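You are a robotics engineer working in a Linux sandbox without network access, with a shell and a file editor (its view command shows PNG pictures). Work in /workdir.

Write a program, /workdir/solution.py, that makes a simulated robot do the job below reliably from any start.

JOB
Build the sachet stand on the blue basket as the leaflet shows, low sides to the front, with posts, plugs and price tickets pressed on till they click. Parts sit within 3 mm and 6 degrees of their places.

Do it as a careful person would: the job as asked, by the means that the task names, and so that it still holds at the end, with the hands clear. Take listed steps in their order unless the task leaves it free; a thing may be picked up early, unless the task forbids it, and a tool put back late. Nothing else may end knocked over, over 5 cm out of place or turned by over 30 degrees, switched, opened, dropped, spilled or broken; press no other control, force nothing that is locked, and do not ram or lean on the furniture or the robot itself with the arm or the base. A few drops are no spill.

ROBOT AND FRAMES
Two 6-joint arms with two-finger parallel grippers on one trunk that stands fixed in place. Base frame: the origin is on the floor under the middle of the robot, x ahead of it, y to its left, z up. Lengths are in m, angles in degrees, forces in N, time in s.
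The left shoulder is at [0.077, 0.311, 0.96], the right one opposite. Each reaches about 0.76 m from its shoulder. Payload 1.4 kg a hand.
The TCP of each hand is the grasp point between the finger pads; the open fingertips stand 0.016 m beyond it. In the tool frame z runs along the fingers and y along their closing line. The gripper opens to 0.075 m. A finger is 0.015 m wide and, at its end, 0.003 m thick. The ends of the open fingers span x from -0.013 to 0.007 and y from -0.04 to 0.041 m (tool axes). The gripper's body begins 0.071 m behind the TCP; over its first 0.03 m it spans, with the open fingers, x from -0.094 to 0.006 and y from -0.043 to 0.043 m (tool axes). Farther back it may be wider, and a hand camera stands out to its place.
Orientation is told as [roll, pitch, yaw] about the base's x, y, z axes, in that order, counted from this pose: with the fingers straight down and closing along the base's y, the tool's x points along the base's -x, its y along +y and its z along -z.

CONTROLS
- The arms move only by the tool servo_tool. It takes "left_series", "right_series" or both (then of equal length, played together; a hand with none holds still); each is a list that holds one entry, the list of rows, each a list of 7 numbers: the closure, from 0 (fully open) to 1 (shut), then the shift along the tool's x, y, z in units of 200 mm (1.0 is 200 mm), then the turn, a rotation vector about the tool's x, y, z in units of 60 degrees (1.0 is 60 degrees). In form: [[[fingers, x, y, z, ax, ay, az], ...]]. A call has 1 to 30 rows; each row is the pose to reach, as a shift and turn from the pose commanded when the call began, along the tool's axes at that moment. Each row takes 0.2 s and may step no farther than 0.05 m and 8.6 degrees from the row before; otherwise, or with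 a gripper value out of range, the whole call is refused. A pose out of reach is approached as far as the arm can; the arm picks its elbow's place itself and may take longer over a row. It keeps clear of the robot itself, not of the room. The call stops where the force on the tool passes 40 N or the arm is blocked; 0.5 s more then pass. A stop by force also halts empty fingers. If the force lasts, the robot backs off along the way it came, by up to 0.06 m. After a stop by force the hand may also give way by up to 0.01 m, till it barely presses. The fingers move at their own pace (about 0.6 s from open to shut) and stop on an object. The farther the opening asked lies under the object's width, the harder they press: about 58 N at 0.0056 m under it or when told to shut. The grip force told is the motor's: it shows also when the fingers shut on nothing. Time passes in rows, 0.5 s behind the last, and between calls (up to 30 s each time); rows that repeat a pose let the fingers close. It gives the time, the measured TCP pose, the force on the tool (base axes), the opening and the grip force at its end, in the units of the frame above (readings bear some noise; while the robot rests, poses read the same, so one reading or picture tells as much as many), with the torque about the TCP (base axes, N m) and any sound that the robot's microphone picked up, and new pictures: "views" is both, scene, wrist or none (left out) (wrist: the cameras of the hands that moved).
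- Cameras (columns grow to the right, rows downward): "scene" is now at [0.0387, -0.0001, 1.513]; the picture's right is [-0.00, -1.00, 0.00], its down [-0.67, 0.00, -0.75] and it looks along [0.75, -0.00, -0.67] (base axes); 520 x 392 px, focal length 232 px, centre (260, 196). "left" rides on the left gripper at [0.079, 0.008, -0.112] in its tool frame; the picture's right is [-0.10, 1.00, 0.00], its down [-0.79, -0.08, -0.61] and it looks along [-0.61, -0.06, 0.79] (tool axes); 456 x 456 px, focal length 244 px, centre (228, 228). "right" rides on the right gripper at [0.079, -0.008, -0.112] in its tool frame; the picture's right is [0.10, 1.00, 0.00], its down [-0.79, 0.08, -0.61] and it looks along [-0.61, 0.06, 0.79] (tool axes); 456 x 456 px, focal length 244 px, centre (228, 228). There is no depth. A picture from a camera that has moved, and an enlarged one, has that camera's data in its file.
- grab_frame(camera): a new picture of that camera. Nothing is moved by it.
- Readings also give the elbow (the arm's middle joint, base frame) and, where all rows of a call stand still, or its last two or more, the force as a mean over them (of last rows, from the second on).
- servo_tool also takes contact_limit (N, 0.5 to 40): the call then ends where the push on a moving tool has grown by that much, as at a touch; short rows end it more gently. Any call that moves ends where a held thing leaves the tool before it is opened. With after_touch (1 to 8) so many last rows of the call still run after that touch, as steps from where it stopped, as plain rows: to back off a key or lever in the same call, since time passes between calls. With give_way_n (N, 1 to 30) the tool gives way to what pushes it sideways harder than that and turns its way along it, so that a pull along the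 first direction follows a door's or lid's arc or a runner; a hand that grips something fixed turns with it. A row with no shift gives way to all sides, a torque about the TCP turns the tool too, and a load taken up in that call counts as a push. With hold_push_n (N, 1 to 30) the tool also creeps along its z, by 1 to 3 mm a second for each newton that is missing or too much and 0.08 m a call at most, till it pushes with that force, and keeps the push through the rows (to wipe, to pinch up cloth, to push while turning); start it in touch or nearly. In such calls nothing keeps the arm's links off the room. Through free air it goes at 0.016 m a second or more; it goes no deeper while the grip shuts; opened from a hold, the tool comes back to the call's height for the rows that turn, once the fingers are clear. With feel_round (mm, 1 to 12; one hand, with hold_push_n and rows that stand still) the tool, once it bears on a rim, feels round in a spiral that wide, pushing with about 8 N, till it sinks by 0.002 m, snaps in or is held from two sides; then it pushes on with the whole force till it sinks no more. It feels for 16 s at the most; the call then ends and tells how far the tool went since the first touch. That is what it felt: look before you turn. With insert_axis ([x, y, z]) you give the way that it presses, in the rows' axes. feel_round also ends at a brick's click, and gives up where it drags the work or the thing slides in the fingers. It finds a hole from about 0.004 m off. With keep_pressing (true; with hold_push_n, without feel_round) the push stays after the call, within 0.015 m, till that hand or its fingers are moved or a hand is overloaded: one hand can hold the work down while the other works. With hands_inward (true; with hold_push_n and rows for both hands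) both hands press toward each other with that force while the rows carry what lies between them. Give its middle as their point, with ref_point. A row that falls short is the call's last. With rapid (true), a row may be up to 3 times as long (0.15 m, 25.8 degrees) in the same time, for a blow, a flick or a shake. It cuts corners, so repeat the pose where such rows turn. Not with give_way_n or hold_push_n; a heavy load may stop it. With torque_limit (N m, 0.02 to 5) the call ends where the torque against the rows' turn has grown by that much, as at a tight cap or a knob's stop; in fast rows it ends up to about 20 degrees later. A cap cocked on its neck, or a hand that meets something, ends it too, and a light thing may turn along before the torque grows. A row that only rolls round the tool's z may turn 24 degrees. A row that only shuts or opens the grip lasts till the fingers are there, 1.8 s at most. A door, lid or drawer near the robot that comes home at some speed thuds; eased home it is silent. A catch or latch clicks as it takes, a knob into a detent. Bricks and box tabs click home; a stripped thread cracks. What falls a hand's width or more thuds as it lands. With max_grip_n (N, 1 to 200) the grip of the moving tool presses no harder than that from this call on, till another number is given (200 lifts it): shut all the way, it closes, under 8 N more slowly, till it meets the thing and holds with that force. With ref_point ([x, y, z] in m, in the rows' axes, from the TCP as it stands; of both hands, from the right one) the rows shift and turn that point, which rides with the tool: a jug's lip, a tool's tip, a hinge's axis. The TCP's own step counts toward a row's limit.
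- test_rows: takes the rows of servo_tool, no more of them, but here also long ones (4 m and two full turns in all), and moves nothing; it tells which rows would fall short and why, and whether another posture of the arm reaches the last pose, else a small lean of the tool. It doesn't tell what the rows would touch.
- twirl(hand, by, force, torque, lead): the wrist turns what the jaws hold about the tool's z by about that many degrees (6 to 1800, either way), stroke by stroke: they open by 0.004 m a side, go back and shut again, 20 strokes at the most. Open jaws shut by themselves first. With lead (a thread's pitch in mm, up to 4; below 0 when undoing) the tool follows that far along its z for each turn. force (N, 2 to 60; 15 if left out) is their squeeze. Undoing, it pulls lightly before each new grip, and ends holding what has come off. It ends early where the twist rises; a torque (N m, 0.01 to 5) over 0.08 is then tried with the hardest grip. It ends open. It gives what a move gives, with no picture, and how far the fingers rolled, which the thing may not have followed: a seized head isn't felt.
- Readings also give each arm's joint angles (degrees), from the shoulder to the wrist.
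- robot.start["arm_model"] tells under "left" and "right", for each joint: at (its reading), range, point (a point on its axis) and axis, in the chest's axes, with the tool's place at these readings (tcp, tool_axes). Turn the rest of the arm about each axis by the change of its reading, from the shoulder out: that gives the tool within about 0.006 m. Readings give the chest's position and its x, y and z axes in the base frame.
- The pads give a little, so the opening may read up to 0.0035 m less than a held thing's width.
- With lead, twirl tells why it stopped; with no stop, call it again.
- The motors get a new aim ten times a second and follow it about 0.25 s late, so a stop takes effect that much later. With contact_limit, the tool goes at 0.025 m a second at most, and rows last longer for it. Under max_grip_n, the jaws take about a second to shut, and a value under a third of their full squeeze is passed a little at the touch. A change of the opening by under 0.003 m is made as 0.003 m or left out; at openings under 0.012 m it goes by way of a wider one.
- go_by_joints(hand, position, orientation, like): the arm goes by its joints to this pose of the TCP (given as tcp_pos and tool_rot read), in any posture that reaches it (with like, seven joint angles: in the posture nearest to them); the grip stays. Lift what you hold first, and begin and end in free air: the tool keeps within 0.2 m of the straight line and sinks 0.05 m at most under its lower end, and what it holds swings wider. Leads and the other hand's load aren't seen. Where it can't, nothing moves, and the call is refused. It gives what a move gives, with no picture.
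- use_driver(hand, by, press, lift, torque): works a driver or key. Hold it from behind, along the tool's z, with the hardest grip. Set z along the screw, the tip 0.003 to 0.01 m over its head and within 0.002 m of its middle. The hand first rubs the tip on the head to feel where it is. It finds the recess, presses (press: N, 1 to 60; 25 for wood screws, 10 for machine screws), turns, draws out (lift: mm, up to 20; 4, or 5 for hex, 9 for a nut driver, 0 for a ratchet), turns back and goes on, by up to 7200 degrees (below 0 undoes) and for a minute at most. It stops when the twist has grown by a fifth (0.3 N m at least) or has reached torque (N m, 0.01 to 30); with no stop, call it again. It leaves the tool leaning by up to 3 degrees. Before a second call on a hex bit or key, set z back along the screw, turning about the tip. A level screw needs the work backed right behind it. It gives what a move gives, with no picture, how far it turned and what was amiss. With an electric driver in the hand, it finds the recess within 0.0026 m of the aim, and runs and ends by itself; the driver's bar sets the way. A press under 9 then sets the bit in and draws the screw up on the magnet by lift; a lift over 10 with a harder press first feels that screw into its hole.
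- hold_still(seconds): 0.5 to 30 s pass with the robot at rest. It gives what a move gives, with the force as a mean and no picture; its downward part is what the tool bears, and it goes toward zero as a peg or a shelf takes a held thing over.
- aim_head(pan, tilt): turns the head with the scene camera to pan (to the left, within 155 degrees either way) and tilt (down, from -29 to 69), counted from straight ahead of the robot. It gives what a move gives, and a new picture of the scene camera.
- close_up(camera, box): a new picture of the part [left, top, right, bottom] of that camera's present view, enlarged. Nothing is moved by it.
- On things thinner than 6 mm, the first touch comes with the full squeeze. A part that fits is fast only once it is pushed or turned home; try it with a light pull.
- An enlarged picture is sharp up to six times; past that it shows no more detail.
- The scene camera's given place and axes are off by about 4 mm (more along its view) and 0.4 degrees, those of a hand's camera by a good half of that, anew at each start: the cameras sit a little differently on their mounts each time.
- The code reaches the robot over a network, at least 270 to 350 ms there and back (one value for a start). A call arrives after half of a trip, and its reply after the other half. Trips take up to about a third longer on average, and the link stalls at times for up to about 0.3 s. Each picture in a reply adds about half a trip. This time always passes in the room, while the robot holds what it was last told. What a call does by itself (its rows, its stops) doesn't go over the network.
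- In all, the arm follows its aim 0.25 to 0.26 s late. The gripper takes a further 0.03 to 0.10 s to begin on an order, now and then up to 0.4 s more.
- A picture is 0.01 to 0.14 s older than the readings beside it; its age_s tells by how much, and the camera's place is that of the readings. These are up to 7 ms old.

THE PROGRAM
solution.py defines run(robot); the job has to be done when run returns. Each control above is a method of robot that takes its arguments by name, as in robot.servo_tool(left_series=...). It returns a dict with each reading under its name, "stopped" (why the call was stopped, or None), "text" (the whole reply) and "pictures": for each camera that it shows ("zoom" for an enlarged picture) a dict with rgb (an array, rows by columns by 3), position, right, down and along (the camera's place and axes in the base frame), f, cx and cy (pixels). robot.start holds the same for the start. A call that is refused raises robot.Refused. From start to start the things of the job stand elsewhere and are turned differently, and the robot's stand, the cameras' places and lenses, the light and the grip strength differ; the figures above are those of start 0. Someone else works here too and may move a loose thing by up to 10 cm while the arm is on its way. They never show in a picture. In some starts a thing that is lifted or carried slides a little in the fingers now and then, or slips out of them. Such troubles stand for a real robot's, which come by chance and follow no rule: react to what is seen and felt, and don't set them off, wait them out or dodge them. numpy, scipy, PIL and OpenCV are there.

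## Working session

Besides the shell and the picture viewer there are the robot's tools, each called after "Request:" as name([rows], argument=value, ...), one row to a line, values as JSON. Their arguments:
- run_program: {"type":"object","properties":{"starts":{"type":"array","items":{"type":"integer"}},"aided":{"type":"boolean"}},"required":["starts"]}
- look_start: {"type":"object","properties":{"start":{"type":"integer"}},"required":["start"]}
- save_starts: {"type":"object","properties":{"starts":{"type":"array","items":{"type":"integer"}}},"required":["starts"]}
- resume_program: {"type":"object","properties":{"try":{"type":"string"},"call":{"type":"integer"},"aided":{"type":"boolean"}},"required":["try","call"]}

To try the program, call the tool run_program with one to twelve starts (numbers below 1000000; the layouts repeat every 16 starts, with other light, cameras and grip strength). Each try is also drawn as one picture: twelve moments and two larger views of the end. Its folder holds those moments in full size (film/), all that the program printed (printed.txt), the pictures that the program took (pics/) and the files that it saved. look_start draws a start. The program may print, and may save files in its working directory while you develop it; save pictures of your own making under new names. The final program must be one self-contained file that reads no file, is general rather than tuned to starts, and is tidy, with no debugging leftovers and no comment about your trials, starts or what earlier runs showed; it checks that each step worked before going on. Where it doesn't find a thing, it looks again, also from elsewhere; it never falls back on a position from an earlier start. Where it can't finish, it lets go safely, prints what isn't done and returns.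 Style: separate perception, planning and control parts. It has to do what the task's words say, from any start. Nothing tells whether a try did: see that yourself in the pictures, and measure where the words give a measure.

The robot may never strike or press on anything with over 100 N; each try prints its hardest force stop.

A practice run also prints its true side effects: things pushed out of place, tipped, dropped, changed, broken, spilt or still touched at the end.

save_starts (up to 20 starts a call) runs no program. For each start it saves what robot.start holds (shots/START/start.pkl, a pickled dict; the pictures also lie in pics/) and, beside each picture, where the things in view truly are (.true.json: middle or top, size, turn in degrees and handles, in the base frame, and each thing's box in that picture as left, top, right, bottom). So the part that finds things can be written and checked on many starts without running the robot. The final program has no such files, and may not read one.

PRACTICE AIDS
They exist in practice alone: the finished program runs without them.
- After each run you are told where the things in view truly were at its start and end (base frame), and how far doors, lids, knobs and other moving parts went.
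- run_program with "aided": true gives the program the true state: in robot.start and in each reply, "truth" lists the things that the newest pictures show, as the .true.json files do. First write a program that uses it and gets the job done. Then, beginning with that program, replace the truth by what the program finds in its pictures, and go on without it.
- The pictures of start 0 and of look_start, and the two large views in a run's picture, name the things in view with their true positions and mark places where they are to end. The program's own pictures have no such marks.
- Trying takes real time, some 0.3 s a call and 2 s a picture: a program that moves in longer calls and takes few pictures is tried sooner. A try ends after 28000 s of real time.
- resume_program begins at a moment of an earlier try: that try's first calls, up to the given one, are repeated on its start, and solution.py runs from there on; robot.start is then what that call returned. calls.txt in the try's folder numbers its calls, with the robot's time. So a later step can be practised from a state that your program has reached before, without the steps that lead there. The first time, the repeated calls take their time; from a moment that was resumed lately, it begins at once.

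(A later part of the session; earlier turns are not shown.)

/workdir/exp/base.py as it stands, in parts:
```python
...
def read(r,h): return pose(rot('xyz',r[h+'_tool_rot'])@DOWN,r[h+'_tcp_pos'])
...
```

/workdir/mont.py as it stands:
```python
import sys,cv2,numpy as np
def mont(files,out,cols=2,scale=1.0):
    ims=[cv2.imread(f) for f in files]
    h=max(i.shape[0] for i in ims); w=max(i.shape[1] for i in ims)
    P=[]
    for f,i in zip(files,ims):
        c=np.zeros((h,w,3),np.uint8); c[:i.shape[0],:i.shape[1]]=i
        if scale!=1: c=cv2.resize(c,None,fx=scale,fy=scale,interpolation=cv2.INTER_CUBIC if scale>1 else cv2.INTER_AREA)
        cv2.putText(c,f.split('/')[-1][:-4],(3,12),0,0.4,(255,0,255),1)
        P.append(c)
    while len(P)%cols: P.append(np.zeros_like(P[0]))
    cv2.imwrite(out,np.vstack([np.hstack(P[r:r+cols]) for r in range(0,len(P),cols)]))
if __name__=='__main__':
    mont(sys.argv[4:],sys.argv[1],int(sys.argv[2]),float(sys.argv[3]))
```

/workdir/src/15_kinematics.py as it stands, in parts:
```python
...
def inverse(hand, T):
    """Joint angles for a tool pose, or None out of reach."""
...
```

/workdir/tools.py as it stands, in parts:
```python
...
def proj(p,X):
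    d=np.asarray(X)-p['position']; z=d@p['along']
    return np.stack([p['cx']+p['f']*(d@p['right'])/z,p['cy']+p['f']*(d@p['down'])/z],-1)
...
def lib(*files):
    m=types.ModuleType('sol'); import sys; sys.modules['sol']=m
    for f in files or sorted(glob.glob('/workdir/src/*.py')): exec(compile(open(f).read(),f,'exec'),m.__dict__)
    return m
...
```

```bash
cd /workdir && cat src/20_perception.py tools.py exp/base.py py
```

```text
# ======================================================================================
# Perception: the models' edges are matched with the edges in the pictures.
# ======================================================================================

COLOURS = ("blue", "red", "green", "yellow", "wood", "dark", "white", "plain")
BLUE, RED, GREEN, YELLOW, WOOD, DARK, WHITE, PLAIN = range(8)
TABLE_RGB = np.array([150.0, 137.0, 108.0])


def ramp(value, low, high):
    return np.clip((value - low) / (high - low), 0, 1)


def colour_fits(rgb):
    """How well white-balanced colours fit each of COLOURS, from 0 to 1, along a new first axis."""
    total = rgb.sum(-1)
    r, g, b = np.moveaxis(rgb, -1, 0) / (total + 20)
    brightest = rgb.max(-1)
    blue = ramp(b - r, 0.10, 0.25)
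    red = ramp(r - g, 0.22, 0.38)
    green = ramp(g - np.maximum(r, b), 0.08, 0.20)
    warm = ramp(r - g, 0.03, 0.07) * (1 - red)
    wood = ramp(r - b, 0.17, 0.25) * warm * ramp(brightest, 30, 45)
    yellow = ramp(g - b, 0.27, 0.35) * warm * ramp(brightest, 55, 85)
    grey = 1 - np.maximum.reduce([blue, red, green, ramp(r - b, 0.24, 0.36) * warm])
    dark = ramp(brightest, 75, 45) * grey
    white = ramp(r - b, 0.24, 0.15) * ramp(brightest, 50, 75) * grey
    plain = ramp(brightest, 35, 55) * grey
    return np.array([blue, red, green, yellow, wood, dark, white, plain], np.float32)


def camera_pose(picture):
    axes = np.column_stack([picture["right"], picture["down"], picture["along"]])
    return pose(Rotation.from_matrix(axes).as_matrix(), picture["position"])


class View:
    """A picture and the frame of the camera that took it."""

    def __init__(self, picture, camera, gain):
        self.rgb = (np.asarray(picture["rgb"]) * gain).astype(np.float32)
        self.camera, self.f = camera, picture["f"]
        self.centre = np.array([picture["cx"], picture["cy"]]) - 0.5
        self.size = np.array(self.rgb.shape[1::-1])
        self._maps = {}

    def project(self, points):
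        local = apply(inv(self.camera.world), points)
        depth = local[..., 2]
        return self.centre + self.f * local[..., :2] / np.maximum(depth, 1e-3)[..., None], depth

    def rays(self, pixels):
        local = np.c_[(pixels - self.centre) / self.f, np.ones(len(pixels))]
        return unit(local) @ self.camera.world[:3, :3].T

    def shows(self, pixels, border=0):
        return np.all((pixels >= border) & (pixels <= self.size - 1 - border), axis=-1)

    def sample(self, pixels):
        return cv2.remap(self.rgb, pixels.astype(np.float32), None, cv2.INTER_CUBIC, borderMode=cv2.BORDER_REPLICATE)

    def lookup(self, colours, pixels, blur):
        """Blurred fit of the given colours at the given pixels."""
        if 0 not in self._maps:
            self._maps[0] = colour_fits(cv2.GaussianBlur(self.rgb, (0, 0), 0.6))
        if blur not in self._maps:
            self._maps[blur] = np.array([cv2.GaussianBlur(m, (0, 0), blur) for m in self._maps[0]])
        at = np.clip(pixels + 0.5, 0, self.size - 1).astype(np.int32)
        return self._maps[blur][colours, at[..., 1], at[..., 0]]

    def cast(self, pixels, scene, shrink=0.0):
        """What the models put at these pixels: range, colour, normal and whether it is traced."""
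        rays, eye = self.rays(pixels), self.camera.world[:3, 3]
        reach, colours = np.full(len(rays), np.inf), np.full(len(rays), PLAIN)
        normals, traced = np.zeros_like(rays), np.ones(len(rays), bool)
        for body in scene:
            T = body.world
            start, local = apply(inv(T), eye), rays @ T[:3, :3]
            for solid in body.solids:
                offset = (solid.low + solid.high) / 2 - start
                clear = offset @ offset - np.sum((solid.high - solid.low) ** 2) / 4
                near = np.flatnonzero((local @ offset) ** 2 > clear)
                if len(near):
                    found, normal = solid.hit(start, local[near], shrink)
                    closer = found < reach[near]
                    near = near[closer]
                    reach[near], normals[near] = found[closer], normal[closer] @ T[:3, :3].T
                    colours[near], traced[near] = COLOURS.index(solid.colour), solid.traced
        return reach, colours, normals, traced


class Edges:
    """The edge points of one body that a view should show, with what lies on their two sides."""

    def __init__(self, view, body, scene, spacing=6.0):
        self.view, self.body = view, body
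        T, eye = body.world, view.camera.world[:3, 3]
        start = apply(inv(T), eye)
        points, tangents = _joined([
            s.outline(start, spacing * np.linalg.norm((s.low + s.high) / 2 - start) / view.f)
            for s in body.solids if s.traced])
        pixels, depth = view.project(apply(T, points))
        keep = np.flatnonzero(view.shows(pixels, 4) & (depth > 0.025))
        reach = view.cast(pixels[keep], scene, 0.05 * MM)[0]
        keep = keep[reach > np.linalg.norm(points[keep] - start, axis=1)]
        points, pixels = points[keep], pixels[keep]
        along = unit(view.project(apply(T, points + 1e-5 * tangents[keep]))[0] - pixels)
        across = along[:, ::-1] * [1, -1]
        probes = pixels + np.array([-2.2, -0.15, 0.15, 2.2])[:, None, None] * across
        reach, colours, normals, traced = (
            a.reshape(4, len(pixels), *a.shape[1:]) for a in view.cast(probes.reshape(-1, 2), scene))
        rise = normals[2, :, 2] - normals[1, :, 2]
        clean = (colours[0] == colours[1]) & (colours[2] == colours[3])
        clean &= ~((colours == DARK) & ~traced).any(0)
        shaded = (np.abs(rise) > 0.6) & traced.all(0) & (colours[1] != DARK)
        shaded &= (np.abs(normals[0, :, 2] - normals[1, :, 2]) + np.abs(normals[3, :, 2] - normals[2, :, 2])) < 0.2
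        keep = clean & ((colours[1] != colours[2]) | shaded)
        self.points, self.pixels, self.across = points[keep], pixels[keep], across[keep]
        self.sides, self.solid_sides, self.rise = colours[1:3, keep], traced[1:3, keep], np.sign(rise[keep])

    def __len__(self):
        return len(self.points)

    def motion(self, frames):
        """Pixel motion (n, 2, 6 per frame) as each frame moves along and about its own axes."""
        camera = self.view.camera
        points = apply(self.body.world, self.points)
        x, y, z = apply(inv(camera.world), points).T
        one, zero = np.ones_like(x), np.zeros_like(x)
        lens = np.array([[one, zero, -x / z], [zero, one, -y / z]]) * self.view.f / z
        lens = lens.transpose(2, 0, 1) @ camera.world[:3, :3].T
        blocks = []
        for frame in frames:
            T = frame.world
            shift = (self.body.rides_on(frame) - camera.rides_on(frame)) * lens @ T[:3, :3]
            blocks += [shift, np.cross(apply(inv(T), points)[:, None], shift)]
        return np.concatenate(blocks, axis=2)

    def candidates(self, span, count=5):
        """Offsets across each edge point at which the picture has a fitting edge, and their merit."""
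        steps = np.arange(-np.ceil(span) - 4, np.ceil(span) + 4.1, 0.5)
        line = self.pixels[:, None] + steps[:, None] * self.across[:, None]
        along = self.across[:, None, ::-1] * [1, -1]
        profile = sum(self.view.sample(line + k * along) for k in (-1, 0, 1)) / 3
        profile = cv2.GaussianBlur(np.maximum(profile, 0), (7, 1), 1.1)
        slope = np.gradient(profile, axis=1) * 2
        strength = np.linalg.norm(slope, axis=2)
        fits, rows = colour_fits(profile), np.arange(len(self))
        merit = np.ones_like(strength)
        for colours, solid, offset in zip(self.sides, self.solid_sides, (4, -4)):
            fit = np.maximum(fits[colours, rows], fits[PLAIN] * ~solid[:, None])
            merit *= np.roll(fit, offset, axis=1)
        key = self.sides.min(0)
        step = np.roll(fits[key, rows], 4, axis=1) - np.roll(fits[key, rows], -4, axis=1)
        step *= np.where(key == self.sides[0], 1, -1)[:, None]
        shaded = self.sides[0] == self.sides[1]
        merit[shaded] *= 0.6 * (slope[shaded].sum(2) * self.rise[shaded, None] > 0)
        coloured = ~shaded & (key < WHITE) & (self.sides.max(0) != WOOD)
        merit[coloured] *= ramp(step[coloured], 0.1, 0.5)
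        peak = (strength > np.roll(strength, 1, axis=1)) & (strength >= np.roll(strength, -1, axis=1))
        merit *= peak * ramp(strength, 2.0, 9.0) * (np.abs(steps) <= span + 1)
        merit *= strength / (cv2.dilate(strength, np.ones((1, 11), np.uint8)) + 1e-6)
        best = np.clip(np.argsort(-merit, axis=1)[:, :count], 1, len(steps) - 2)
        before, at, after = (strength[rows[:, None], best + k] for k in (-1, 0, 1))
        fine = np.clip(0.25 * (after - before) / np.maximum(2 * at - before - after, 1e-6), -0.25, 0.25)
        return steps[best] + fine, merit[rows[:, None], best]


class Fit:
    """Moves frames so that the bodies' edges lie on those in the views.

    `loose` maps each frame that may move to the covariance of its present pose. Afterwards
    `covariance` holds what is left of it, and `support` tells how well a body was seen.
    """

    def __init__(self, views, bodies, scene, loose):
        self.views, self.bodies, self.scene = views, bodies, scene
        self.frames = list(loose)
        self.anchors = [frame.local.copy() for frame in self.frames]
        self.prior = np.zeros((6 * len(loose),) * 2)
        for k, covariance in enumerate(loose.values()):
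            self.prior[6 * k:6 * k + 6, 6 * k:6 * k + 6] = covariance
        self.posterior = self.prior
        self.matches = []

    def run(self, search=True):
        if search:
            self.search()
        for span in (9.0, 4.0, 2.5):
            self.refine(span)
        return self

    def covariance(self, frame):
        k = 6 * self.frames.index(frame)
        return self.posterior[k:k + 6, k:k + 6]

    def support(self, *bodies, view=None):
        """Share and number of the bodies' expected edge points that were found."""
        found = [hits for edges, hits in self.matches
                 if (not bodies or edges.body in bodies) and view in (None, edges.view)]
        found = np.concatenate(found) if found else np.zeros(0)
        return found.sum() / max(len(found), 1), int(found.sum())

    def undo(self):
        for frame, anchor in zip(self.frames, self.anchors):
            frame.local = anchor.copy()

    def _edges(self, spacing):
        found = [Edges(view, body, self.scene, spacing) for view in self.views for body in self.bodies]
        return [edges for edges in found if len(edges)]

    def _offset(self):
        return np.concatenate([to_vector(inv(a) @ f.local) for a, f in zip(self.anchors, self.frames)])

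    def _move(self, change):
        for frame, v in zip(self.frames, change.reshape(-1, 6)):
            frame.local = frame.local @ from_vector(v)

    def search(self, trials=900):
        """Coarse alignment: random poses are scored by the colours on both sides of the edges."""
        random = np.random.default_rng(0)
        groups = [(e, np.flatnonzero((e.sides[0] != e.sides[1]) & (e.sides.min(0) < WHITE))) for e in self._edges(8.0)]
        thin = 1 + sum(len(rows) for _, rows in groups) // 300
        groups = [(e, rows[::thin], e.motion(self.frames)[rows[::thin]]) for e, rows in groups if len(rows)]
        if not groups:
            return
        root = np.linalg.cholesky(self.prior)
        motion = np.concatenate([m for _, _, m in groups]).reshape(-1, len(root)) @ root
        _, gains, modes = np.linalg.svd(motion / np.sqrt(len(motion) / 2), full_matrices=False)
        gains, modes = gains[gains > 1.5], modes[gains > 1.5] @ root.T
        if not len(gains):
            return
        cloud = random.normal(size=(3 * trials, len(gains))) * random.uniform(0.3, 1.5, (3 * trials, 1))
        for blur in (8, 4, 4, 2, 2)[0 if gains[0] > 12 else 2:]:
            score, count = 0.0, 0
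            for edges, rows, moves in groups:
                at = edges.pixels[rows] + (cloud @ (moves @ modes.T).reshape(-1, len(gains)).T).reshape(-1, len(rows), 2)
                key = edges.sides[:, rows].min(0)
                out = edges.across[rows] * np.where(key == edges.sides[0, rows], blur, -blur)[:, None]
                score = score + (edges.view.lookup(key, at - out, blur) - edges.view.lookup(key, at + out, blur)).sum(1)
                count += len(rows)
            best = cloud[np.argsort(0.002 * (cloud ** 2).sum(1) - score / count)[:trials // 30]]
            jitter = random.normal(size=(trials, len(gains))) * np.minimum(0.45 * blur / gains, 0.5)
            cloud = np.vstack([best, np.repeat(best, 30, axis=0) + jitter])
        self._move(best[0] @ modes)

    def refine(self, span):
        """Robust least squares on the edges found within `span` pixels."""
        groups = self._edges(6.0)
        self.matches = []
        if not groups:
            return
        offsets, merit = (np.vstack(column) for column in zip(*(e.candidates(span) for e in groups)))
        J = np.vstack([np.einsum("ni,nij->nj", e.across, e.motion(self.frames)) for e in groups])
        floor = np.concatenate([
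            np.hypot(0.45, 0.12 * MM * e.view.f / e.view.project(apply(e.body.world, e.points))[1]) for e in groups])
        stiffness, offset = np.linalg.inv(self.prior), self._offset()
        change = np.zeros(len(offset))
        for width in np.geomspace(span / 2, 0.3, 12):
            sigma = np.hypot(width, floor)
            miss = (offsets - (J @ change)[:, None]) / sigma[:, None]
            belief = merit * np.exp(-0.5 * miss ** 2)
            total = belief.sum(1)
            weight = total / (total + 0.15) / (2 * sigma) ** 2
            wanted = (belief * offsets).sum(1) / (total + 1e-12)
            information = J.T @ (weight[:, None] * J) + stiffness
            change = np.linalg.solve(information, J.T @ (weight * wanted) - stiffness @ offset)
        self._move(change)
        self.posterior = np.linalg.inv(information)
        hits = ((np.abs(miss) < 2.2) & (merit > 0.08)).any(1)
        self.matches = list(zip(groups, np.split(hits, np.cumsum([len(e) for e in groups])[:-1])))


import numpy as np, cv2, json
def loadpic(f):
    p={k:(np.array(v) if isinstance(v,list) else v) for k,v in json.load(open(f[:-4]+'.json')).items()}
    p['rgb']=cv2.imread(f)[:,:,::-1].copy(); return p
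def proj(p,X):
    d=np.asarray(X)-p['position']; z=d@p['along']
    return np.stack([p['cx']+p['f']*(d@p['right'])/z,p['cy']+p['f']*(d@p['down'])/z],-1)
def ortho(p,o,ex,ey,xr,yr,s=6,grid=10,gamma=1.0):
    xs=np.arange(xr[0],xr[1],1/s); ys=np.arange(yr[1],yr[0],-1/s)
    X=np.array(o)+xs[None,:,None]*1e-3*np.array(ex)+ys[:,None,None]*1e-3*np.array(ey)
    uv=(proj(p,X)-0.5).astype(np.float32)
    im=cv2.remap(p['rgb'][:,:,::-1].copy(),uv[...,0],uv[...,1],cv2.INTER_CUBIC)
    im=(255*(im/255.)**gamma).astype(np.uint8)
    return gridon(im,xr,yr,s,grid)
def gridon(im,xr,yr,s,grid):
    g=im.copy()
    for x in np.arange(np.ceil(xr[0]/grid)*grid,xr[1],grid):
        u=int(round((x-xr[0])*s)); cv2.line(g,(u,0),(u,im.shape[0]),(255,0,255),1)
    for y in np.arange(np.ceil(yr[0]/grid)*grid,yr[1],grid):
        v=int(round((yr[1]-y)*s)); cv2.line(g,(0,v),(im.shape[1],v),(255,0,255),1)
    im=cv2.addWeighted(im,0.7,g,0.3,0)
    for x in np.arange(np.ceil(xr[0]/grid)*grid,xr[1],grid): cv2.putText(im,'%g'%x,(int((x-xr[0])*s)+1,10),0,0.33,(255,255,255),1)
    for y in np.arange(np.ceil(yr[0]/grid)*grid,yr[1],grid): cv2.putText(im,'%g'%y,(0,int((yr[1]-y)*s)-1),0,0.33,(255,255,255),1)
    return im
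def hcat(ims):
    h=max(i.shape[0] for i in ims)
    return np.hstack([np.pad(i,((0,h-i.shape[0]),(0,4),(0,0))) for i in ims])
def vcat(ims):
    w=max(i.shape[1] for i in ims)
    return np.vstack([np.pad(i,((0,4),(0,w-i.shape[1]),(0,0))) for i in ims])
import glob,types,pickle,time
def lib(*files):
    m=types.ModuleType('sol'); import sys; sys.modules['sol']=m
    for f in files or sorted(glob.glob('/workdir/src/*.py')): exec(compile(open(f).read(),f,'exec'),m.__dict__)
    return m
def overlay(S,fit,view,k=2,crop=None,gamma=0.8):
    im=(255*(np.clip(view.rgb,0,255)[:,:,::-1]/255)**gamma).astype(np.uint8)
    im=cv2.resize(im,None,fx=k,fy=k,interpolation=cv2.INTER_CUBIC)
    for e,h in fit.matches:
        if e.view is view:
            uv=(view.project(S.apply(e.body.world,e.points))[0]+0.5)*k-0.5
            for q,ok in zip(uv,h): cv2.circle(im,(int(q[0]*16),int(q[1]*16)),16,(255,255,0) if ok else (255,0,255),-1,cv2.LINE_AA,4)
    if crop: im=im[int(crop[1]*k):int(crop[3]*k),int(crop[0]*k):int(crop[2]*k)]
    return im
import numpy as np, pickle, json
from scipy.spatial.transform import Rotation as Rot
DOWN=np.diag([-1.,1,-1])
def pose(R=None,p=(0,0,0)):
    T=np.eye(4); T[:3,3]=p
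    if R is not None: T[:3,:3]=R
    return T
def inv(T): return pose(T[:3,:3].T,-T[:3,:3].T@T[:3,3])
def rot(ax,deg): return Rot.from_euler(ax,deg,degrees=True).as_matrix()
def toolR(az,tilt,roll=0): return rot('z',az)@rot('y',-tilt)@DOWN@rot('z',roll)
def read(r,h): return pose(rot('xyz',r[h+'_tool_rot'])@DOWN,r[h+'_tcp_pos'])
class Bot:
    def __init__(s,robot):
        s.r=robot; s.last=dict(robot.start); s.log=[]
        s.cmd={h:read(robot.start,h) for h in('left','right')}
        for h in s.cmd: s.cmd[h][:3,:3]=DOWN
        s.g={'left':0.,'right':0.}
    def note(s,r,tag=''):
        s.last.update(r); s.log.append(dict(tag=tag,cmd={h:s.cmd[h].copy() for h in s.cmd},r=r)); return r
    def move(s,h,T,g=None,tag='',step=0.03,hold=0,**kw):
        if g is not None: s.g[h]=g
        D=inv(s.cmd[h])@T; v=Rot.from_matrix(D[:3,:3]).as_rotvec(degrees=True); p=D[:3,3]
        n=int(max(1,np.ceil(np.linalg.norm(p)/step),np.ceil(np.linalg.norm(v)/6.5))); n=min(n,30-hold)
        rows=[[s.g[h],*(p*k/n/0.2),*(v*k/n/60)] for k in list(range(1,n+1))+[n]*hold]
        r=s.r.servo_tool(**{h+'_series':[[[float(x) for x in w] for w in rows]]},**kw)
        s.cmd[h]=T.copy(); s.note(r,tag)
        E=read(r,h)
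        print(tag,h,'err mm',np.round((E[:3,3]-T[:3,3])*1e3,1),'deg',np.round(Rot.from_matrix(E[:3,:3]@T[:3,:3].T).as_rotvec(degrees=True),1),'F',r[h+'_force'],r['stopped'] or '')
        return r
    def zoom(s,cam,X,k,tag=''):
        p=s.note(s.r.grab_frame(camera=cam),tag)['pictures'][cam]
        d=np.array(X)-p['position']; u,v=p['cx']+p['f']*d@p['right']/(d@p['along']),p['cy']+p['f']*d@p['down']/(d@p['along'])
        H,W=p['rgb'].shape[:2]; w,hh=W/k/2,H/k/2
        u=np.clip(u,w,W-w); v=np.clip(v,hh,H-hh)
        return s.note(s.r.close_up(camera=cam,box=[float(u-w),float(v-hh),float(u+w),float(v+hh)]),tag)
    def save(s): pickle.dump(s.log,open('log.pkl','wb'))
#!/bin/bash
OMP_NUM_THREADS=1 OPENBLAS_NUM_THREADS=1 PYTHONPATH=/workdir:/workdir/exp:$PYTHONPATH exec python3 "$@"
```

View /workdir/start0/pics/000_scene.png

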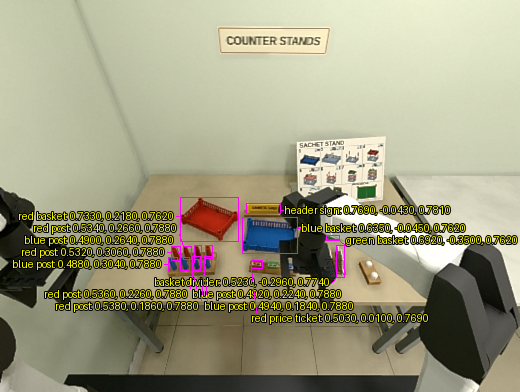

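```bash
cd /workdir && cat exp/t1.py exp/layouts.py exp/t10.py exp/t11.py exp/e3.py; ls pics runs/006_start11 runs/006_start11/pics | head -80; cat runs/006_start11/printed.txt | head -120
```

```text
from tools import *
S=lib(*sorted(glob.glob('src/[012]0*.py'))); F=S.Frame
def world():
    W={}
    W['blue']=F('blue',S.basket('blue'),S.on_table(.609,-.071,3))
    W['red']=F('red',S.basket('red'),S.on_table(.736,.209,-14))
    W['green']=F('green',S.basket('green'),S.on_table(.678,-.356,-14))
    W['hr']=F('hr',S.header_rack(),S.on_table(.736,-.07,-1)); W['h']=F('h',S.header(),S.shift_mm(0,0,8),W['hr'])
    W['dr']=F('dr',S.divider_rack(),S.on_table(.466,-.27,-14))
    for y in(-40,0,40): W[f'd{y}']=F('d',S.divider(),S.shift_mm(0,y,8),W['dr'])
    W['tr']=F('tr',S.ticket_rack(),S.on_table(.4665,-.0465,7))
    for y,c in((-58,'blue'),(0,'green'),(58,'red')): W['t'+c]=F('t',S.ticket(c),S.shift_mm(0,y,12),W['tr'])
    W['pr']=F('pr',S.post_rack(),S.on_table(.4975,.171,-12))
    for x,c in((-22,'blue'),(22,'red')):
        for y in(-60,-20,20,60): W[f'p{c}{y}']=F('p',S.post(c),S.shift_mm(x,y,8),W['pr'])
    W['gr']=F('gr',S.plug_rack(),S.on_table(.468,-.403,42))
    for y in(-25,25): W[f'g{y}']=F('g',S.plug(),S.shift_mm(0,y,8),W['gr'])
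    return W
if __name__=='__main__':
    W=world(); out=[]
    for n,roots in((10,['blue','hr']),(12,['pr']),(13,['tr']),(14,['dr','gr'])):
        p=loadpic(f'runs/003_start11/pics/0{n}_zoom.png'); v=S.View(p,F('cam',local=S.camera_pose(p)),1.0)
        t=time.time()
        for r in roots:
            b=[x for x in W.values() if x.rides_on(W[r])]
            S.Fit([v],b,W.values(),{W[r]:S.spread([8,8,0],[0,0,6])}).run()
        b=[x for x in W.values() if any(x.rides_on(W[r]) for r in roots)]
        f=S.Fit([v],b,W.values(),{W[r]:S.spread([8,8,0],[0,0,6]) for r in roots}).run(False)
        print(n,time.time()-t,[(r,np.round(W[r].local[:3,3],4),round(S.yaw_of(W[r].local),1)) for r in roots],f.support())
        out.append(overlay(S,f,v,1.9))
    cv2.imwrite('pics/m.png',vcat([hcat(out[:2]),hcat(out[2:])[:480]]))
from tools import *
import collections
def layout(i):
    T={}
    for c in ['scene','left','right']:
        for t in json.load(open(f'shots/{i}/pics/000_{c}.true.json'))['things']: T[(t['name'],tuple(t['centre']))]=t
    g=collections.defaultdict(list)
    for (n,c),t in T.items(): g[n].append(list(c[:2])+[t['yaw']+90])
    m={n:np.mean(v,0) for n,v in g.items()}
    def off(a,dx,dy): c,s=np.cos(a[2]/57.3),np.sin(a[2]/57.3); return a+[c*dx-s*dy,s*dx+c*dy,0]
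    return dict(blue=m['blue basket'],red=m['red basket'],green=m['green basket'],header=m['header sign'],post=off(m['blue post'],.022,0),ticket=(m['blue price ticket']+m['red price ticket'])/2,divider=off(np.array(max(g['basket divider'],key=lambda a:a[1])),0,-.04))
from layouts import *
from scipy.spatial import cKDTree
S=lib(*sorted(glob.glob('src/[01]*.py')))
sp=S.surface_points
B=sp(S.basket('blue'),3);PO=sp(S.post('blue'),3);HR=sp(S.header_rack(),3)
stand=np.vstack([B+[0,0,z] for z in(0,.1,.2)]+[PO+[x*1e-3,y*1e-3,z] for x,y in S.CORNERS.values() for z in(.031,.131)])
def grip(h,w):
    s=1 if h=='left' else -1
    M=np.array([[-.0974*s,-.787,-.609,.0798],[.9952,-.077*s,-.0597*s,.008*s],[0,-.612,.791,-.112],[0,0,0,1]])
    return np.vstack([sp(S.finger(k),5)+[0,k*w/2,0] for k in(-1,1)]+[sp(S.palm(),9),S.apply(M,sp(S.camera_case(),5))])
G={h:grip(h,.026) for h in S.HANDS}
def best(H,cloud):
    tr=cKDTree(cloud); res={}
    for h,end,sg in(('right',-95,1),('left',95,-1),('right',95,-1)):
        b=(-99,)
        for a in range(20,75,5):
            for tilt in(58,62,65,68,71):
                T=H@S.pose(S.tool_axes(sg*a,tilt),(0,end*1e-3,.056))@S.shift_mm(0,0,-max(4,12.5-(8*np.sin(a/57.3)-1.8)/np.cos(a/57.3)))
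                q=S.inverse(h,T)
                if S.joint_room(q)<0: continue
                ch=S.chain(h,q); slack=516.2-1e3*np.linalg.norm(ch[3][:3,3]-ch[1][:3,3])
                P=S.apply(T,G[h]); c=1e3*min(tr.query(P,distance_upper_bound=.03)[0].min(),P[:,2].min()-.74)
                b=max(b,(round(min(c,slack*1.5)),a,tilt,round(c),round(slack)))
        if b[0]>-99: res[h[0]+('L' if end>0 else 'R')]=b[1:]
    return str(res).replace(' ','').replace("'",'')
for i in range(16):
    L=layout(i);T={k:S.on_table(*v) for k,v in L.items()}; H=T['header']@S.shift_mm(0,0,8)
    d=[np.linalg.norm((S.apply(H,[0,y,0])-S.ARM_BASE[h])[:2]) for h,y in(('right',-.095),('left',.095))]
    r=S.apply(T['header'],HR)
    print(i,'%.3f %.3f yaw %d'%(*d,L['header'][2]),'end',best(H,np.vstack([r,S.apply(T['blue'],stand)])),'start',best(H,np.vstack([r]+[S.apply(T[c],B) for c in('blue','red','green')])),'free',best(H,r))
from tools import *
import base,t1
S=t1.S;F=S.Frame
np.set_printoptions(suppress=True,linewidth=200,precision=2)
W=t1.world(); loc,C=pickle.load(open('exp/w11.pkl','rb'))
for k in W: W[k].local=loc[k]
L=pickle.load(open('runs/005_start11/log.pkl','rb'))
for i in(2,3,6,7):
    cam=F('c',local=C[1].copy()); p=L[i]['r']['pictures']['zoom']; v=S.View(p,cam,1.)
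    f=S.Fit([v],W.values(),W.values(),{cam:S.spread(10,0)}).run(False); print(p['f'],S.to_vector(S.inv(C[1])@cam.local)[:3]*1e3,f.support())
L=pickle.load(open('runs/006_start11/log.pkl','rb'))
for l in L[:14]:
    r=l['r']
    if 'right' not in r.get('pictures',{}): continue
    H=F('h',S.palm(),base.read(r,'right')); p=r['pictures']['right']
    cam=F('c',local=S.inv(H.local)@S.camera_pose(p),parent=H); c0=cam.local.copy()
    s=pickle.load(open('shots/11/start.pkl','rb')); fs=[F('f',S.finger(k),S.shift_mm(0,k*37.5),H) for k in(-1,1)]
    S.Fit([S.View(s['pictures']['right'],cam,1.)],fs,fs,{cam:S.spread(2,.2)}).run()
    for f in fs: f.local=np.eye(4)
    v=S.View(p,cam,1.); sc=list(W.values())+fs+[H]
    for k in range(2): f=S.Fit([v],W.values(),sc,{H:S.spread(8,2)}).run()
    print(l['tag'],(cam.local-c0)[:3,3]*1e3,f.support(),'tip height',(S.apply(H.world,[.0077,0,.0123])[2]-.74)*1e3,np.sqrt(np.diag(f.posterior))[:3]*1e3,S.inverse('right',H.world)*57.3-S.inverse('right',base.read(r,'right'))*57.3)
def run(robot):
    b=Bot(robot); h='right'
    def gbj(T):
        e=Rot.from_matrix(T[:3,:3]@DOWN).as_euler('xyz',degrees=True)
        r=robot.go_by_joints(hand=h,position=list(T[:3,3]),orientation=list(e)); b.cmd[h]=T.copy(); b.note(r,'gbj'); print(r['text'][-300:])
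    def up(d): return pose(None,(0,0,d))@b.cmd[h]
    try:
        T0=pose(toolR(0,40),(0.55,-0.53,0.775))
        gbj(pose(toolR(0,40),(0.5,-0.53,0.95)))
        b.move(h,T0,g=1,tag='hover',views='wrist',hold=2)
        for k in range(12): b.move(h,up(-0.007),tag='press',hold=4,**(dict(views='wrist') if k%3==2 else {}))
        b.move(h,T0,tag='up',hold=3)
        b.move(h,up(0.03),tag='up'); b.move(h,T0,tag='hover',hold=3)
        r=b.move(h,up(-0.06),tag='contact',step=0.003,contact_limit=4); print(r['text'])
        b.move(h,up(0),tag='still',hold=3)
        b.move(h,up(0.03),tag='up30',hold=3)
        gbj(pose(None,(0,0,0.04))@T0); b.move(h,pose(None,(0,0,-0.02))@T0,tag='hover',hold=3)
        ax=list(T0[:3,:3].T@[0,0,-1.])
        try:
            r=b.move(h,up(0),tag='push',hold=14,hold_push_n=20,insert_axis=ax); print(r['text'])
        except robot.Refused as e: print('REFUSED',e)
        b.move(h,up(0),tag='still',hold=3)
        b.move(h,up(0.03),tag='up30',hold=3)
        gbj(pose(None,(0,0,0.04))@T0); b.move(h,pose(None,(0,0,-0.02))@T0,tag='hover',hold=3)
        r=b.move(h,up(0),tag='feel',hold=14,hold_push_n=20,insert_axis=ax,feel_round=3); print(r['text'])
        b.move(h,up(0),tag='still',hold=3)
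        b.move(h,up(0.03),tag='up30',hold=3)
        gbj(pose(toolR(20,40),(0.56,-0.21,0.90)))
        b.move(h,pose(toolR(20,40),(0.60,-0.19,0.785)),tag='side',step=0.01)
        b.move(h,pose(toolR(20,40),(0.60,-0.15,0.785)),tag='shove',step=0.004,hold=3,views='wrist')
        b.move(h,up(0.1),tag='up')
        b.move(h,pose(toolR(0,20),(0.40,-0.05,0.88)),tag='up')
        b.move(h,pose(toolR(0,20),(0.425,-0.05,0.755)),tag='side',step=0.01,views='wrist')
        b.note(robot.close_up(camera='scene',box=[200,100,330,198]))
        b.move(h,pose(toolR(0,20),(0.455,-0.05,0.755)),tag='shove',step=0.004,hold=3,views='wrist')
        b.move(h,pose(toolR(0,20),(0.425,-0.05,0.755)),tag='side',step=0.01)
        b.move(h,up(0.1),tag='up')
        print(' '*2500)
    finally: b.save()
pics:
all_scene.png
m.png
m2.png

runs/006_start11:
calls.txt
film
film.png
log.pkl
pics
printed.txt
solution.py

runs/006_start11/pics:
000_left.json
000_left.png
000_right.json
000_right.png
000_scene.json
000_scene.png
002_right.json
002_right.png
006_right.json
006_right.png
010_right.json
010_right.png
014_right.json
014_right.png
018_right.json
018_right.png
044_right.json
044_right.png
048_right.json
048_right.png
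050_zoom.json
050_zoom.png
051_right.json
051_right.png
ue: [-0.03, 0.12, -0.04]
right_grip_width: 0.075
right_grasp_force: 0.0
right_joint angles: [-32.4, 26.3, 0.0, 83.7, 34.8, 70.5, -26.1]
right_elbow: [0.1759, -0.373, 1.1971]
chest position: [-0.0, 0.0, 0.96]
chest axes: [[1.0, 0.0, 0.0], [0.0, 1.0, 0.0], [0.0, 0.0, 1.0]]
head pan, tilt: [-7.5, 61.8]
hover right err mm [-3.7  1.1  2.7] deg [0.2 0.3 0.3] F [-4.7, 1.6, 0.7] 
press right err mm [-2.5  0.7  3.7] deg [0.2 0.1 0.3] F [-3.6, 1.6, 2.3] 
press right err mm [-1.3  0.   5.3] deg [ 0.1 -0.2  0.3] F [-3.3, 0.7, 0.6] 
press right err mm [-1.5 -0.3  8.7] deg [ 0.1 -0.1  0.2] F [-4.3, 0.9, 3.9] 
press right err mm [-1.6 -0.2 15.3] deg [ 0.1 -0.1  0.2] F [-9.5, 3.0, 7.4] 
press right err mm [-1.6 -0.2 21.6] deg [ 0.1 -0.1  0.2] F [-11.7, 4.1, 9.6] 
press right err mm [-1.6 -0.3 28.1] deg [ 0.2 -0.1  0. ] F [-11.8, 4.7, 12.6] 
press right err mm [-1.6 -0.5 34.5] deg [ 0.5 -0.  -0.2] F [-15.7, 5.7, 17.5] 
press right err mm [-1.5 -0.6 41.1] deg [ 0.8 -0.2 -0.2] F [-17.2, 6.4, 19.3] 
press right err mm [-1.5 -1.1 47. ] deg [ 1.6 -0.  -0.5] F [-19.7, 7.0, 23.4] 
press right err mm [-1.3 -1.5 53.6] deg [ 2.1  0.2 -0.6] F [-20.7, 6.6, 26.4] 
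press right err mm [-3.  -0.1 64.9] deg [ 3.9  0.3 -0.4] F [2.5, -0.6, 2.2] stopped in row 4 (right hand): the force on the tool passed its limit at 40 N (the readings are from after the stop); the commanded pose is now the measured one
press right err mm [-1.3 -1.1 71.7] deg [ 3.6 -0.2 -0.5] F [-2.0, -0.7, 5.7] 
up right err mm [-2.4 -2.4 50.6] deg [ 3.8  0.2 -0.6] F [0.3, -0.8, -1.4] 
up right err mm [-2.7 -2.1 46.6] deg [ 4.   0.8 -0.5] F [0.0, 0.6, -3.4] 
hover right err mm [ 1.4 -5.1 70.2] deg [ 2.9 -1.1 -0.5] F [1.3, 0.8, 2.3] 
contact right err mm [  1.3  -4.1 111.9] deg [ 3.1 -1.  -0.3] F [1.0, 0.6, -0.5] stopped in row 7 (right hand): the force on the tool changed by as much as was asked; the commanded pose now lies on the row's line, as far along as the tool got
time: 34.1
left_tcp_pos: [0.2708, 0.4548, 1.0069]
left_tool_rot: [1.1, -0.2, 0.2]
left_force: [0.6, -0.3, -0.1]
left_wrist_torque: [0.0, -0.01, -0.02]
left_grip_width: 0.075
left_grasp_force: 0.0
left_joint angles: [-30.8, 5.3, 0.0, 92.9, 81.1, 90.8, -30.6]
left_elbow: [0.098, 0.3231, 1.2232]
right_tcp_pos: [0.5513, -0.5341, 0.8269]
right_tool_rot: [4.1, -40.9, -3.0]
right_force: [1.0, 0.6, -0.5]
right_wrist_torque: [0.01, 0.0, 0.0]
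right_grip_width: 0.0
right_grasp_force: 0.0
right_joint angles: [-30.2, 45.3, 0.0, 83.0, 15.7, 68.8, -21.8]
right_elbow: [0.2391, -0.4048, 1.1462]
right joints allow a turn about the tool's z of: [140.0, -90.0]
chest position: [-0.0002, 0.0001, 0.96]
chest axes: [[1.0, 0.0, 0.0], [0.0, 1.0, 0.0], [0.0, 0.0, 1.0]]
head pan, tilt: [-7.5, 61.8]
stops so far: 1, the hardest at 40 N
stopped in row 7 (right hand): the force on the tool changed by as much as was asked; the commanded pose now lies on the row's line, as far along as the tool got
still right err mm [  1.3  -4.1 111.9] deg [ 3.1 -1.  -0.3] F [0.6, -0.2, 0.5] 
up30 right err mm [-2.  -2.6 98. ] deg [ 3.8  0.2 -0.5] F [1.2, -0.2, -2.5] 
th: 0.0
right_grasp_force: 0.0
right_joint angles: [-29.4, 44.1, 0.0, 85.1, 12.9, 71.2, -22.7]
right_elbow: [0.2379, -0.4, 1.1492]
chest position: [-0.0002, 0.0001, 0.96]
chest axes: [[1.0, 0.0, 0.0], [0.0, 1.0, 0.0], [0.0, 0.0, 1.0]]
head pan, tilt: [-7.5, 61.8]
stops so far: 1, the hardest at 40 N
hover right err mm [ 2.7 -2.3 10.2] deg [ 0.2 -1.1  0. ] F [-1.0, -0.1, 1.7] 
push right err mm [ 2.  -2.7  4.5] deg [ 0.5 -1.2  0.1] F [-17.5, 5.8, 21.7] 
time: 44.4
left_tcp_pos: [0.2708, 0.4547, 1.0069]
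left_tool_rot: [1.1, -0.2, 0.2]
left_force: [-0.2, 0.2, 0.1]
left_mean force: [-0.16, -0.18, -0.09]
left_wrist_torque: [0.03, -0.01, 0.0]
left_grip_width: 0.075
left_grasp_force: 0.1
left_joint angles: [-30.8, 5.3, 0.0, 92.9, 81.1, 90.8, -30.6]
left_elbow: [0.098, 0.3231, 1.2232]
right_tcp_pos: [0.552, -0.5327, 0.7595]
right_tool_rot: [0.7, -41.2, -0.4]
right_force: [-17.5, 5.8, 21.7]
right_mean force: [-13.45, 4.79, 17.14]
right_wrist_torque: [-0.02, 0.27, 0.03]
right_grip_width: 0.0
right_grasp_force: 0.1
right_joint angles: [-29.4, 52.3, 0.0, 87.6, 2.9, 70.8, -22.7]
right_elbow: [0.2591, -0.412, 1.1211]
right joints allow a turn about the tool's z of: [140.0, -90.0]
chest position: [-0.0007, 0.0003, 0.96]
chest axes: [[1.0, 0.0, 0.0007], [0.0, 1.0, -0.0005], [-0.0007, 0.0005, 1.0]]
head pan, tilt: [-7.5, 61.8]
stops so far: 1, the hardest at 40 N
still right err mm [ 2.  -2.7  4.5] deg [ 0.5 -1.2  0.1] F [-17.2, 5.0, 21.6] 
up30 right err mm [  2.3  -2.9 -23.2] deg [ 0.7 -1.3  0.1] F [-4.1, 1.8, 9.7] 
dth: 0.0
right_grasp_force: 0.0
right_joint angles: [-29.3, 46.5, 0.0, 86.6, 12.5, 70.9, -22.6]
right_elbow: [0.2441, -0.4031, 1.142]
chest position: [-0.0, 0.0001, 0.96]
chest axes: [[1.0, 0.0, 0.0], [0.0, 1.0, 0.0], [0.0, 0.0, 1.0]]
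head pan, tilt: [-7.5, 61.8]
stops so far: 1, the hardest at 40 N
hover right err mm [ 3.2 -3.3  9. ] deg [ 0.1 -0.9 -0.2] F [0.0, 0.2, 1.7] 
feel right err mm [ 2.8 -3.4  6.4] deg [-0.8 -3.6 -0.9] F [-3.3, -2.5, 10.9] 
time: 69.2
left_tcp_pos: [0.2708, 0.4547, 1.0069]
left_tool_rot: [1.1, -0.2, 0.2]
left_force: [-0.9, -1.2, 0.1]
left_mean force: [-0.16, -0.06, -0.05]
left_wrist_torque: [0.02, 0.01, 0.03]
left_grip_width: 0.075
left_grasp_force: 0.2
left_joint angles: [-30.8, 5.3, 0.0, 92.9, 81.1, 90.8, -30.6]
left_elbow: [0.098, 0.3231, 1.2232]
right_tcp_pos: [0.5528, -0.5334, 0.7614]
right_tool_rot: [-1.1, -43.6, -0.2]
right_force: [-3.3, -2.5, 10.9]
right_mean force: [-6.96, 1.38, 11.22]
right_wrist_torque: [0.16, 0.09, 0.1]
right_grip_width: 0.0001
right_grasp_force: 0.4
right_joint angles: [-29.3, 51.1, 0.0, 91.2, -2.5, 71.4, -21.8]
right_elbow: [0.2568, -0.41, 1.1258]
right joints allow a turn about the tool's z of: [140.0, -90.0]
the right tool went since the first touch: [0.0003, -0.0001, -0.0003]
chest position: [-0.0004, 0.0003, 0.96]
chest axes: [[1.0, 0.0, 0.0004], [0.0, 1.0, -0.0002], [-0.0004, 0.0002, 1.0]]
head pan, tilt: [-7.5, 61.8]
```

```bash
cd /workdir && sed -i "s#src/\[012\]0\*.py#src/[012][05]*.py#" exp/t1.py && ./py exp/t11.py; ls runs/005_start11/pics | grep png | head -100 | tr '\n' ' '; ./py mont.py pics/m.png 2 1.3 runs/003_start11/pics/010_zoom.png runs/003_start11/pics/012_zoom.png runs/003_start11/pics/013_zoom.png runs/003_start11/pics/014_zoom.png
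```

```text
1039.6 [ 0.01 -0.23 -0.39] (np.float64(0.9088649544324772), 1097)
1039.6 [ 0.   -0.23 -0.42] (np.float64(0.9020234291799787), 847)
2079.3 [-0.02 -0.24 -0.18] (np.float64(0.9034981905910736), 749)
1455.5 [ 0.01 -0.22 -0.53] (np.float64(0.9618055555555556), 831)
hover [ 0.67  0.19 -1.95] (np.float64(0.9764705882352941), 83) tip height 17.75688094836736 [0.94 0.93 1.43] [ 0.12  0.82 -1.15  2.55 -0.17 -1.8 ]
press [ 0.86  0.19 -1.66] (np.float64(0.9886363636363636), 87) tip height 3.3715385339639914 [1.54 1.6  2.75] [ 0.21  0.41 -0.5   2.08  0.14 -1.5 ]
press [ 0.92  0.27 -1.75] (np.float64(1.0), 90) tip height 3.091203079963467 [1.44 1.56 2.56] [ 0.2   0.37 -0.75  2.36 -0.03 -1.6 ]
press [ 0.89  0.23 -1.79] (np.float64(0.9885057471264368), 86) tip height 3.590624865555947 [1.55 1.67 2.78] [ 0.16 -0.18 -0.31  2.39  0.05 -1.37]
press [ 0.86  0.22 -1.6 ] (np.float64(0.9782608695652174), 90) tip height 2.9658865414687874 [1.33 1.57 2.5 ] [ 0.25  0.68 -0.86  2.19 -0.05 -1.47]
000_left.png 000_right.png 000_scene.png 001_scene.png 002_zoom.png 003_zoom.png 004_zoom.png 005_zoom.png 006_zoom.png 007_zoom.png 008_zoom.png 009_right.png 011_right.png 012_zoom.png 013_right.png 014_zoom.png 016_right.png 017_zoom.png 018_right.png 020_zoom.png 021_right.png 022_zoom.png 023_right.png 025_zoom.png 026_right.png 027_zoom.png 028_right.png 030_zoom.png 031_right.png 032_zoom.png 033_right.png 035_zoom.png 036_right.png 037_zoom.png 038_right.png 040_zoom.png 041_right.png 042_zoom.png 043_right.png 045_zoom.png 046_right.png 047_right.png 048_right.png 049_right.png 051_right.png 052_right.png 053_right.png 054_right.png 055_right.png 057_right.png 058_right.png 059_right.png 060_right.png 061_right.png 063_right.png 064_right.png 065_right.png 066_right.png 067_right.png 069_right.png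 070_right.png 071_right.png 072_right.png 073_right.png 075_right.png 076_zoom.png 077_right.png 079_zoom.png 080_right.png 081_left.png 083_left.png 084_zoom.png 085_left.png 087_zoom.png 088_left.png 089_zoom.png 090_left.png 092_zoom.png 093_left.png 094_zoom.png 095_left.png 099_zoom.png 102_zoom.png 104_zoom.png 107_zoom.png 
```

View /workdir/pics/m.png

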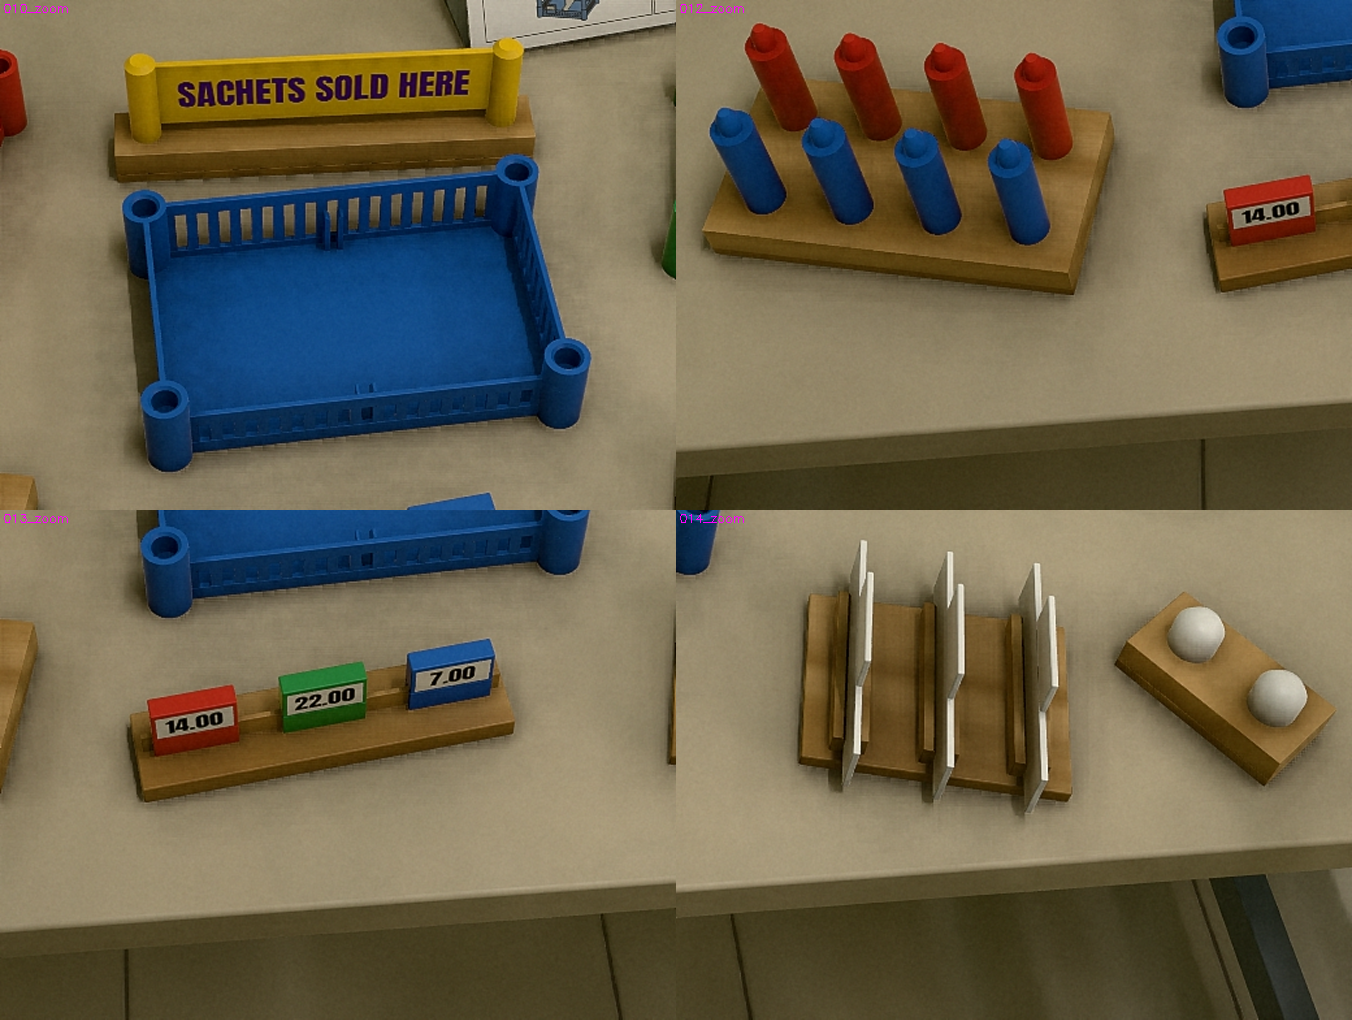

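```bash
cd /workdir
cat > exp/t12.py <<'E'
from tools import *
import base
S=lib(*sorted(glob.glob('src/[01]*.py')))
np.set_printoptions(suppress=True,precision=2,linewidth=200)
for i in range(16):
    s=pickle.load(open(f'shots/{i}/start.pkl','rb'))
    p=s['pictures']['scene']
    X=np.array([[x,y,.74] for x in np.arange(.4,.8,.01) for y in np.arange(-.45,.4,.01)]); uv=proj({k:np.array(v) for k,v in p.items()},X).astype(int)
    print(i,s['left_tcp_pos'],s['right_tcp_pos'],np.median(p['rgb'][uv[:,1],uv[:,0]],0))
print(s.keys())
L=pickle.load(open('runs/006_start11/log.pkl','rb'))
r=L[3]['r'];print(r['right_joint angles'],S.inverse('right',base.read(r,'right'))*57.296); print(r.keys())
r=s;print(r['left_joint angles'],S.inverse('left',base.read(r,'left'))*57.296)
E
./py exp/t12.py; ./py mont.py pics/m.png 3 1 runs/005_start11/pics/001_scene.png runs/005_start11/pics/002_zoom.png runs/005_start11/pics/009_right.png runs/005_start11/pics/021_right.png runs/005_start11/pics/022_zoom.png runs/005_start11/pics/085_left.png
```

```text
0 [0.258, 0.4654, 1.0044] [0.3145, -0.1104, 0.963] [157. 132. 110.]
1 [0.2598, 0.4752, 1.0053] [0.3045, -0.1377, 0.9943] [130. 111. 103.]
2 [0.2625, 0.4638, 1.0175] [0.2527, -0.1002, 1.0194] [162. 140. 115.]
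3 [0.2667, 0.4573, 0.9619] [0.2978, -0.1492, 0.9964] [138. 104.  93.]
4 [0.274, 0.4496, 1.0104] [0.2885, -0.1691, 0.9911] [147. 119. 102.]
5 [0.3103, 0.1169, 0.9623] [0.2617, -0.4625, 1.0206] [91. 91. 74.]
6 [0.2659, 0.4579, 0.9599] [0.3057, -0.1339, 0.9631] [141. 111. 102.]
7 [0.2619, 0.4607, 0.9615] [0.3109, -0.1188, 0.9999] [134. 117.  95.]
8 [0.3512, 0.1866, 0.9627] [0.354, -0.1754, 0.9628] [97. 74. 59.]
9 [0.2693, 0.454, 0.9627] [0.251, -0.1097, 1.0247] [124.  93.  94.]
10 [0.269, 0.4536, 0.9977] [0.3403, -0.2018, 0.9628] [119.  94.  87.]
11 [0.2708, 0.4547, 1.0069] [0.2556, -0.469, 1.0158] [153. 135. 111.]
12 [0.2658, 0.4558, 0.9604] [0.298, -0.1443, 0.9629] [116.  90.  76.]
13 [0.3556, 0.1772, 0.9632] [0.2911, -0.1613, 1.0046] [112.  83.  82.]
14 [0.2645, 0.4592, 0.9903] [0.2971, -0.1389, 0.9642] [127.   94.5  89. ]
15 [0.2682, 0.4517, 0.961] [0.287, -0.1683, 1.0192] [121.  79.  80.]
dict_keys(['stopped', 'text', 'time', 'left_tcp_pos', 'left_tool_rot', 'left_force', 'left_wrist_torque', 'left_grip_width', 'left_grasp_force', 'left_joint angles', 'left_elbow', 'right_tcp_pos', 'right_tool_rot', 'right_force', 'right_wrist_torque', 'right_grip_width', 'right_grasp_force', 'right_joint angles', 'right_elbow', 'chest position', 'chest axes', 'head pan, tilt', 'pictures', 'arm_model'])
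[-29.1, 50.8, 0.0, 88.1, 4.7, 71.5, -23.2] [-29.07  50.78  88.17   4.69 -18.49 -23.19]
dict_keys(['stopped', 'text', 'time', 'left_tcp_pos', 'left_tool_rot', 'left_force', 'left_mean force', 'left_wrist_torque', 'left_grip_width', 'left_grasp_force', 'left_joint angles', 'left_elbow', 'right_tcp_pos', 'right_tool_rot', 'right_force', 'right_mean force', 'right_wrist_torque', 'right_grip_width', 'right_grasp_force', 'right_joint angles', 'right_elbow', "right joints allow a turn about the tool's z of", 'chest position', 'chest axes', 'head pan, tilt', 'truth', 'pictures'])
[-30.3, 5.7, 0.0, 103.2, 71.9, 91.3, -30.1] [ 30.29   5.68 103.12  71.92  -1.34  30.09]
```

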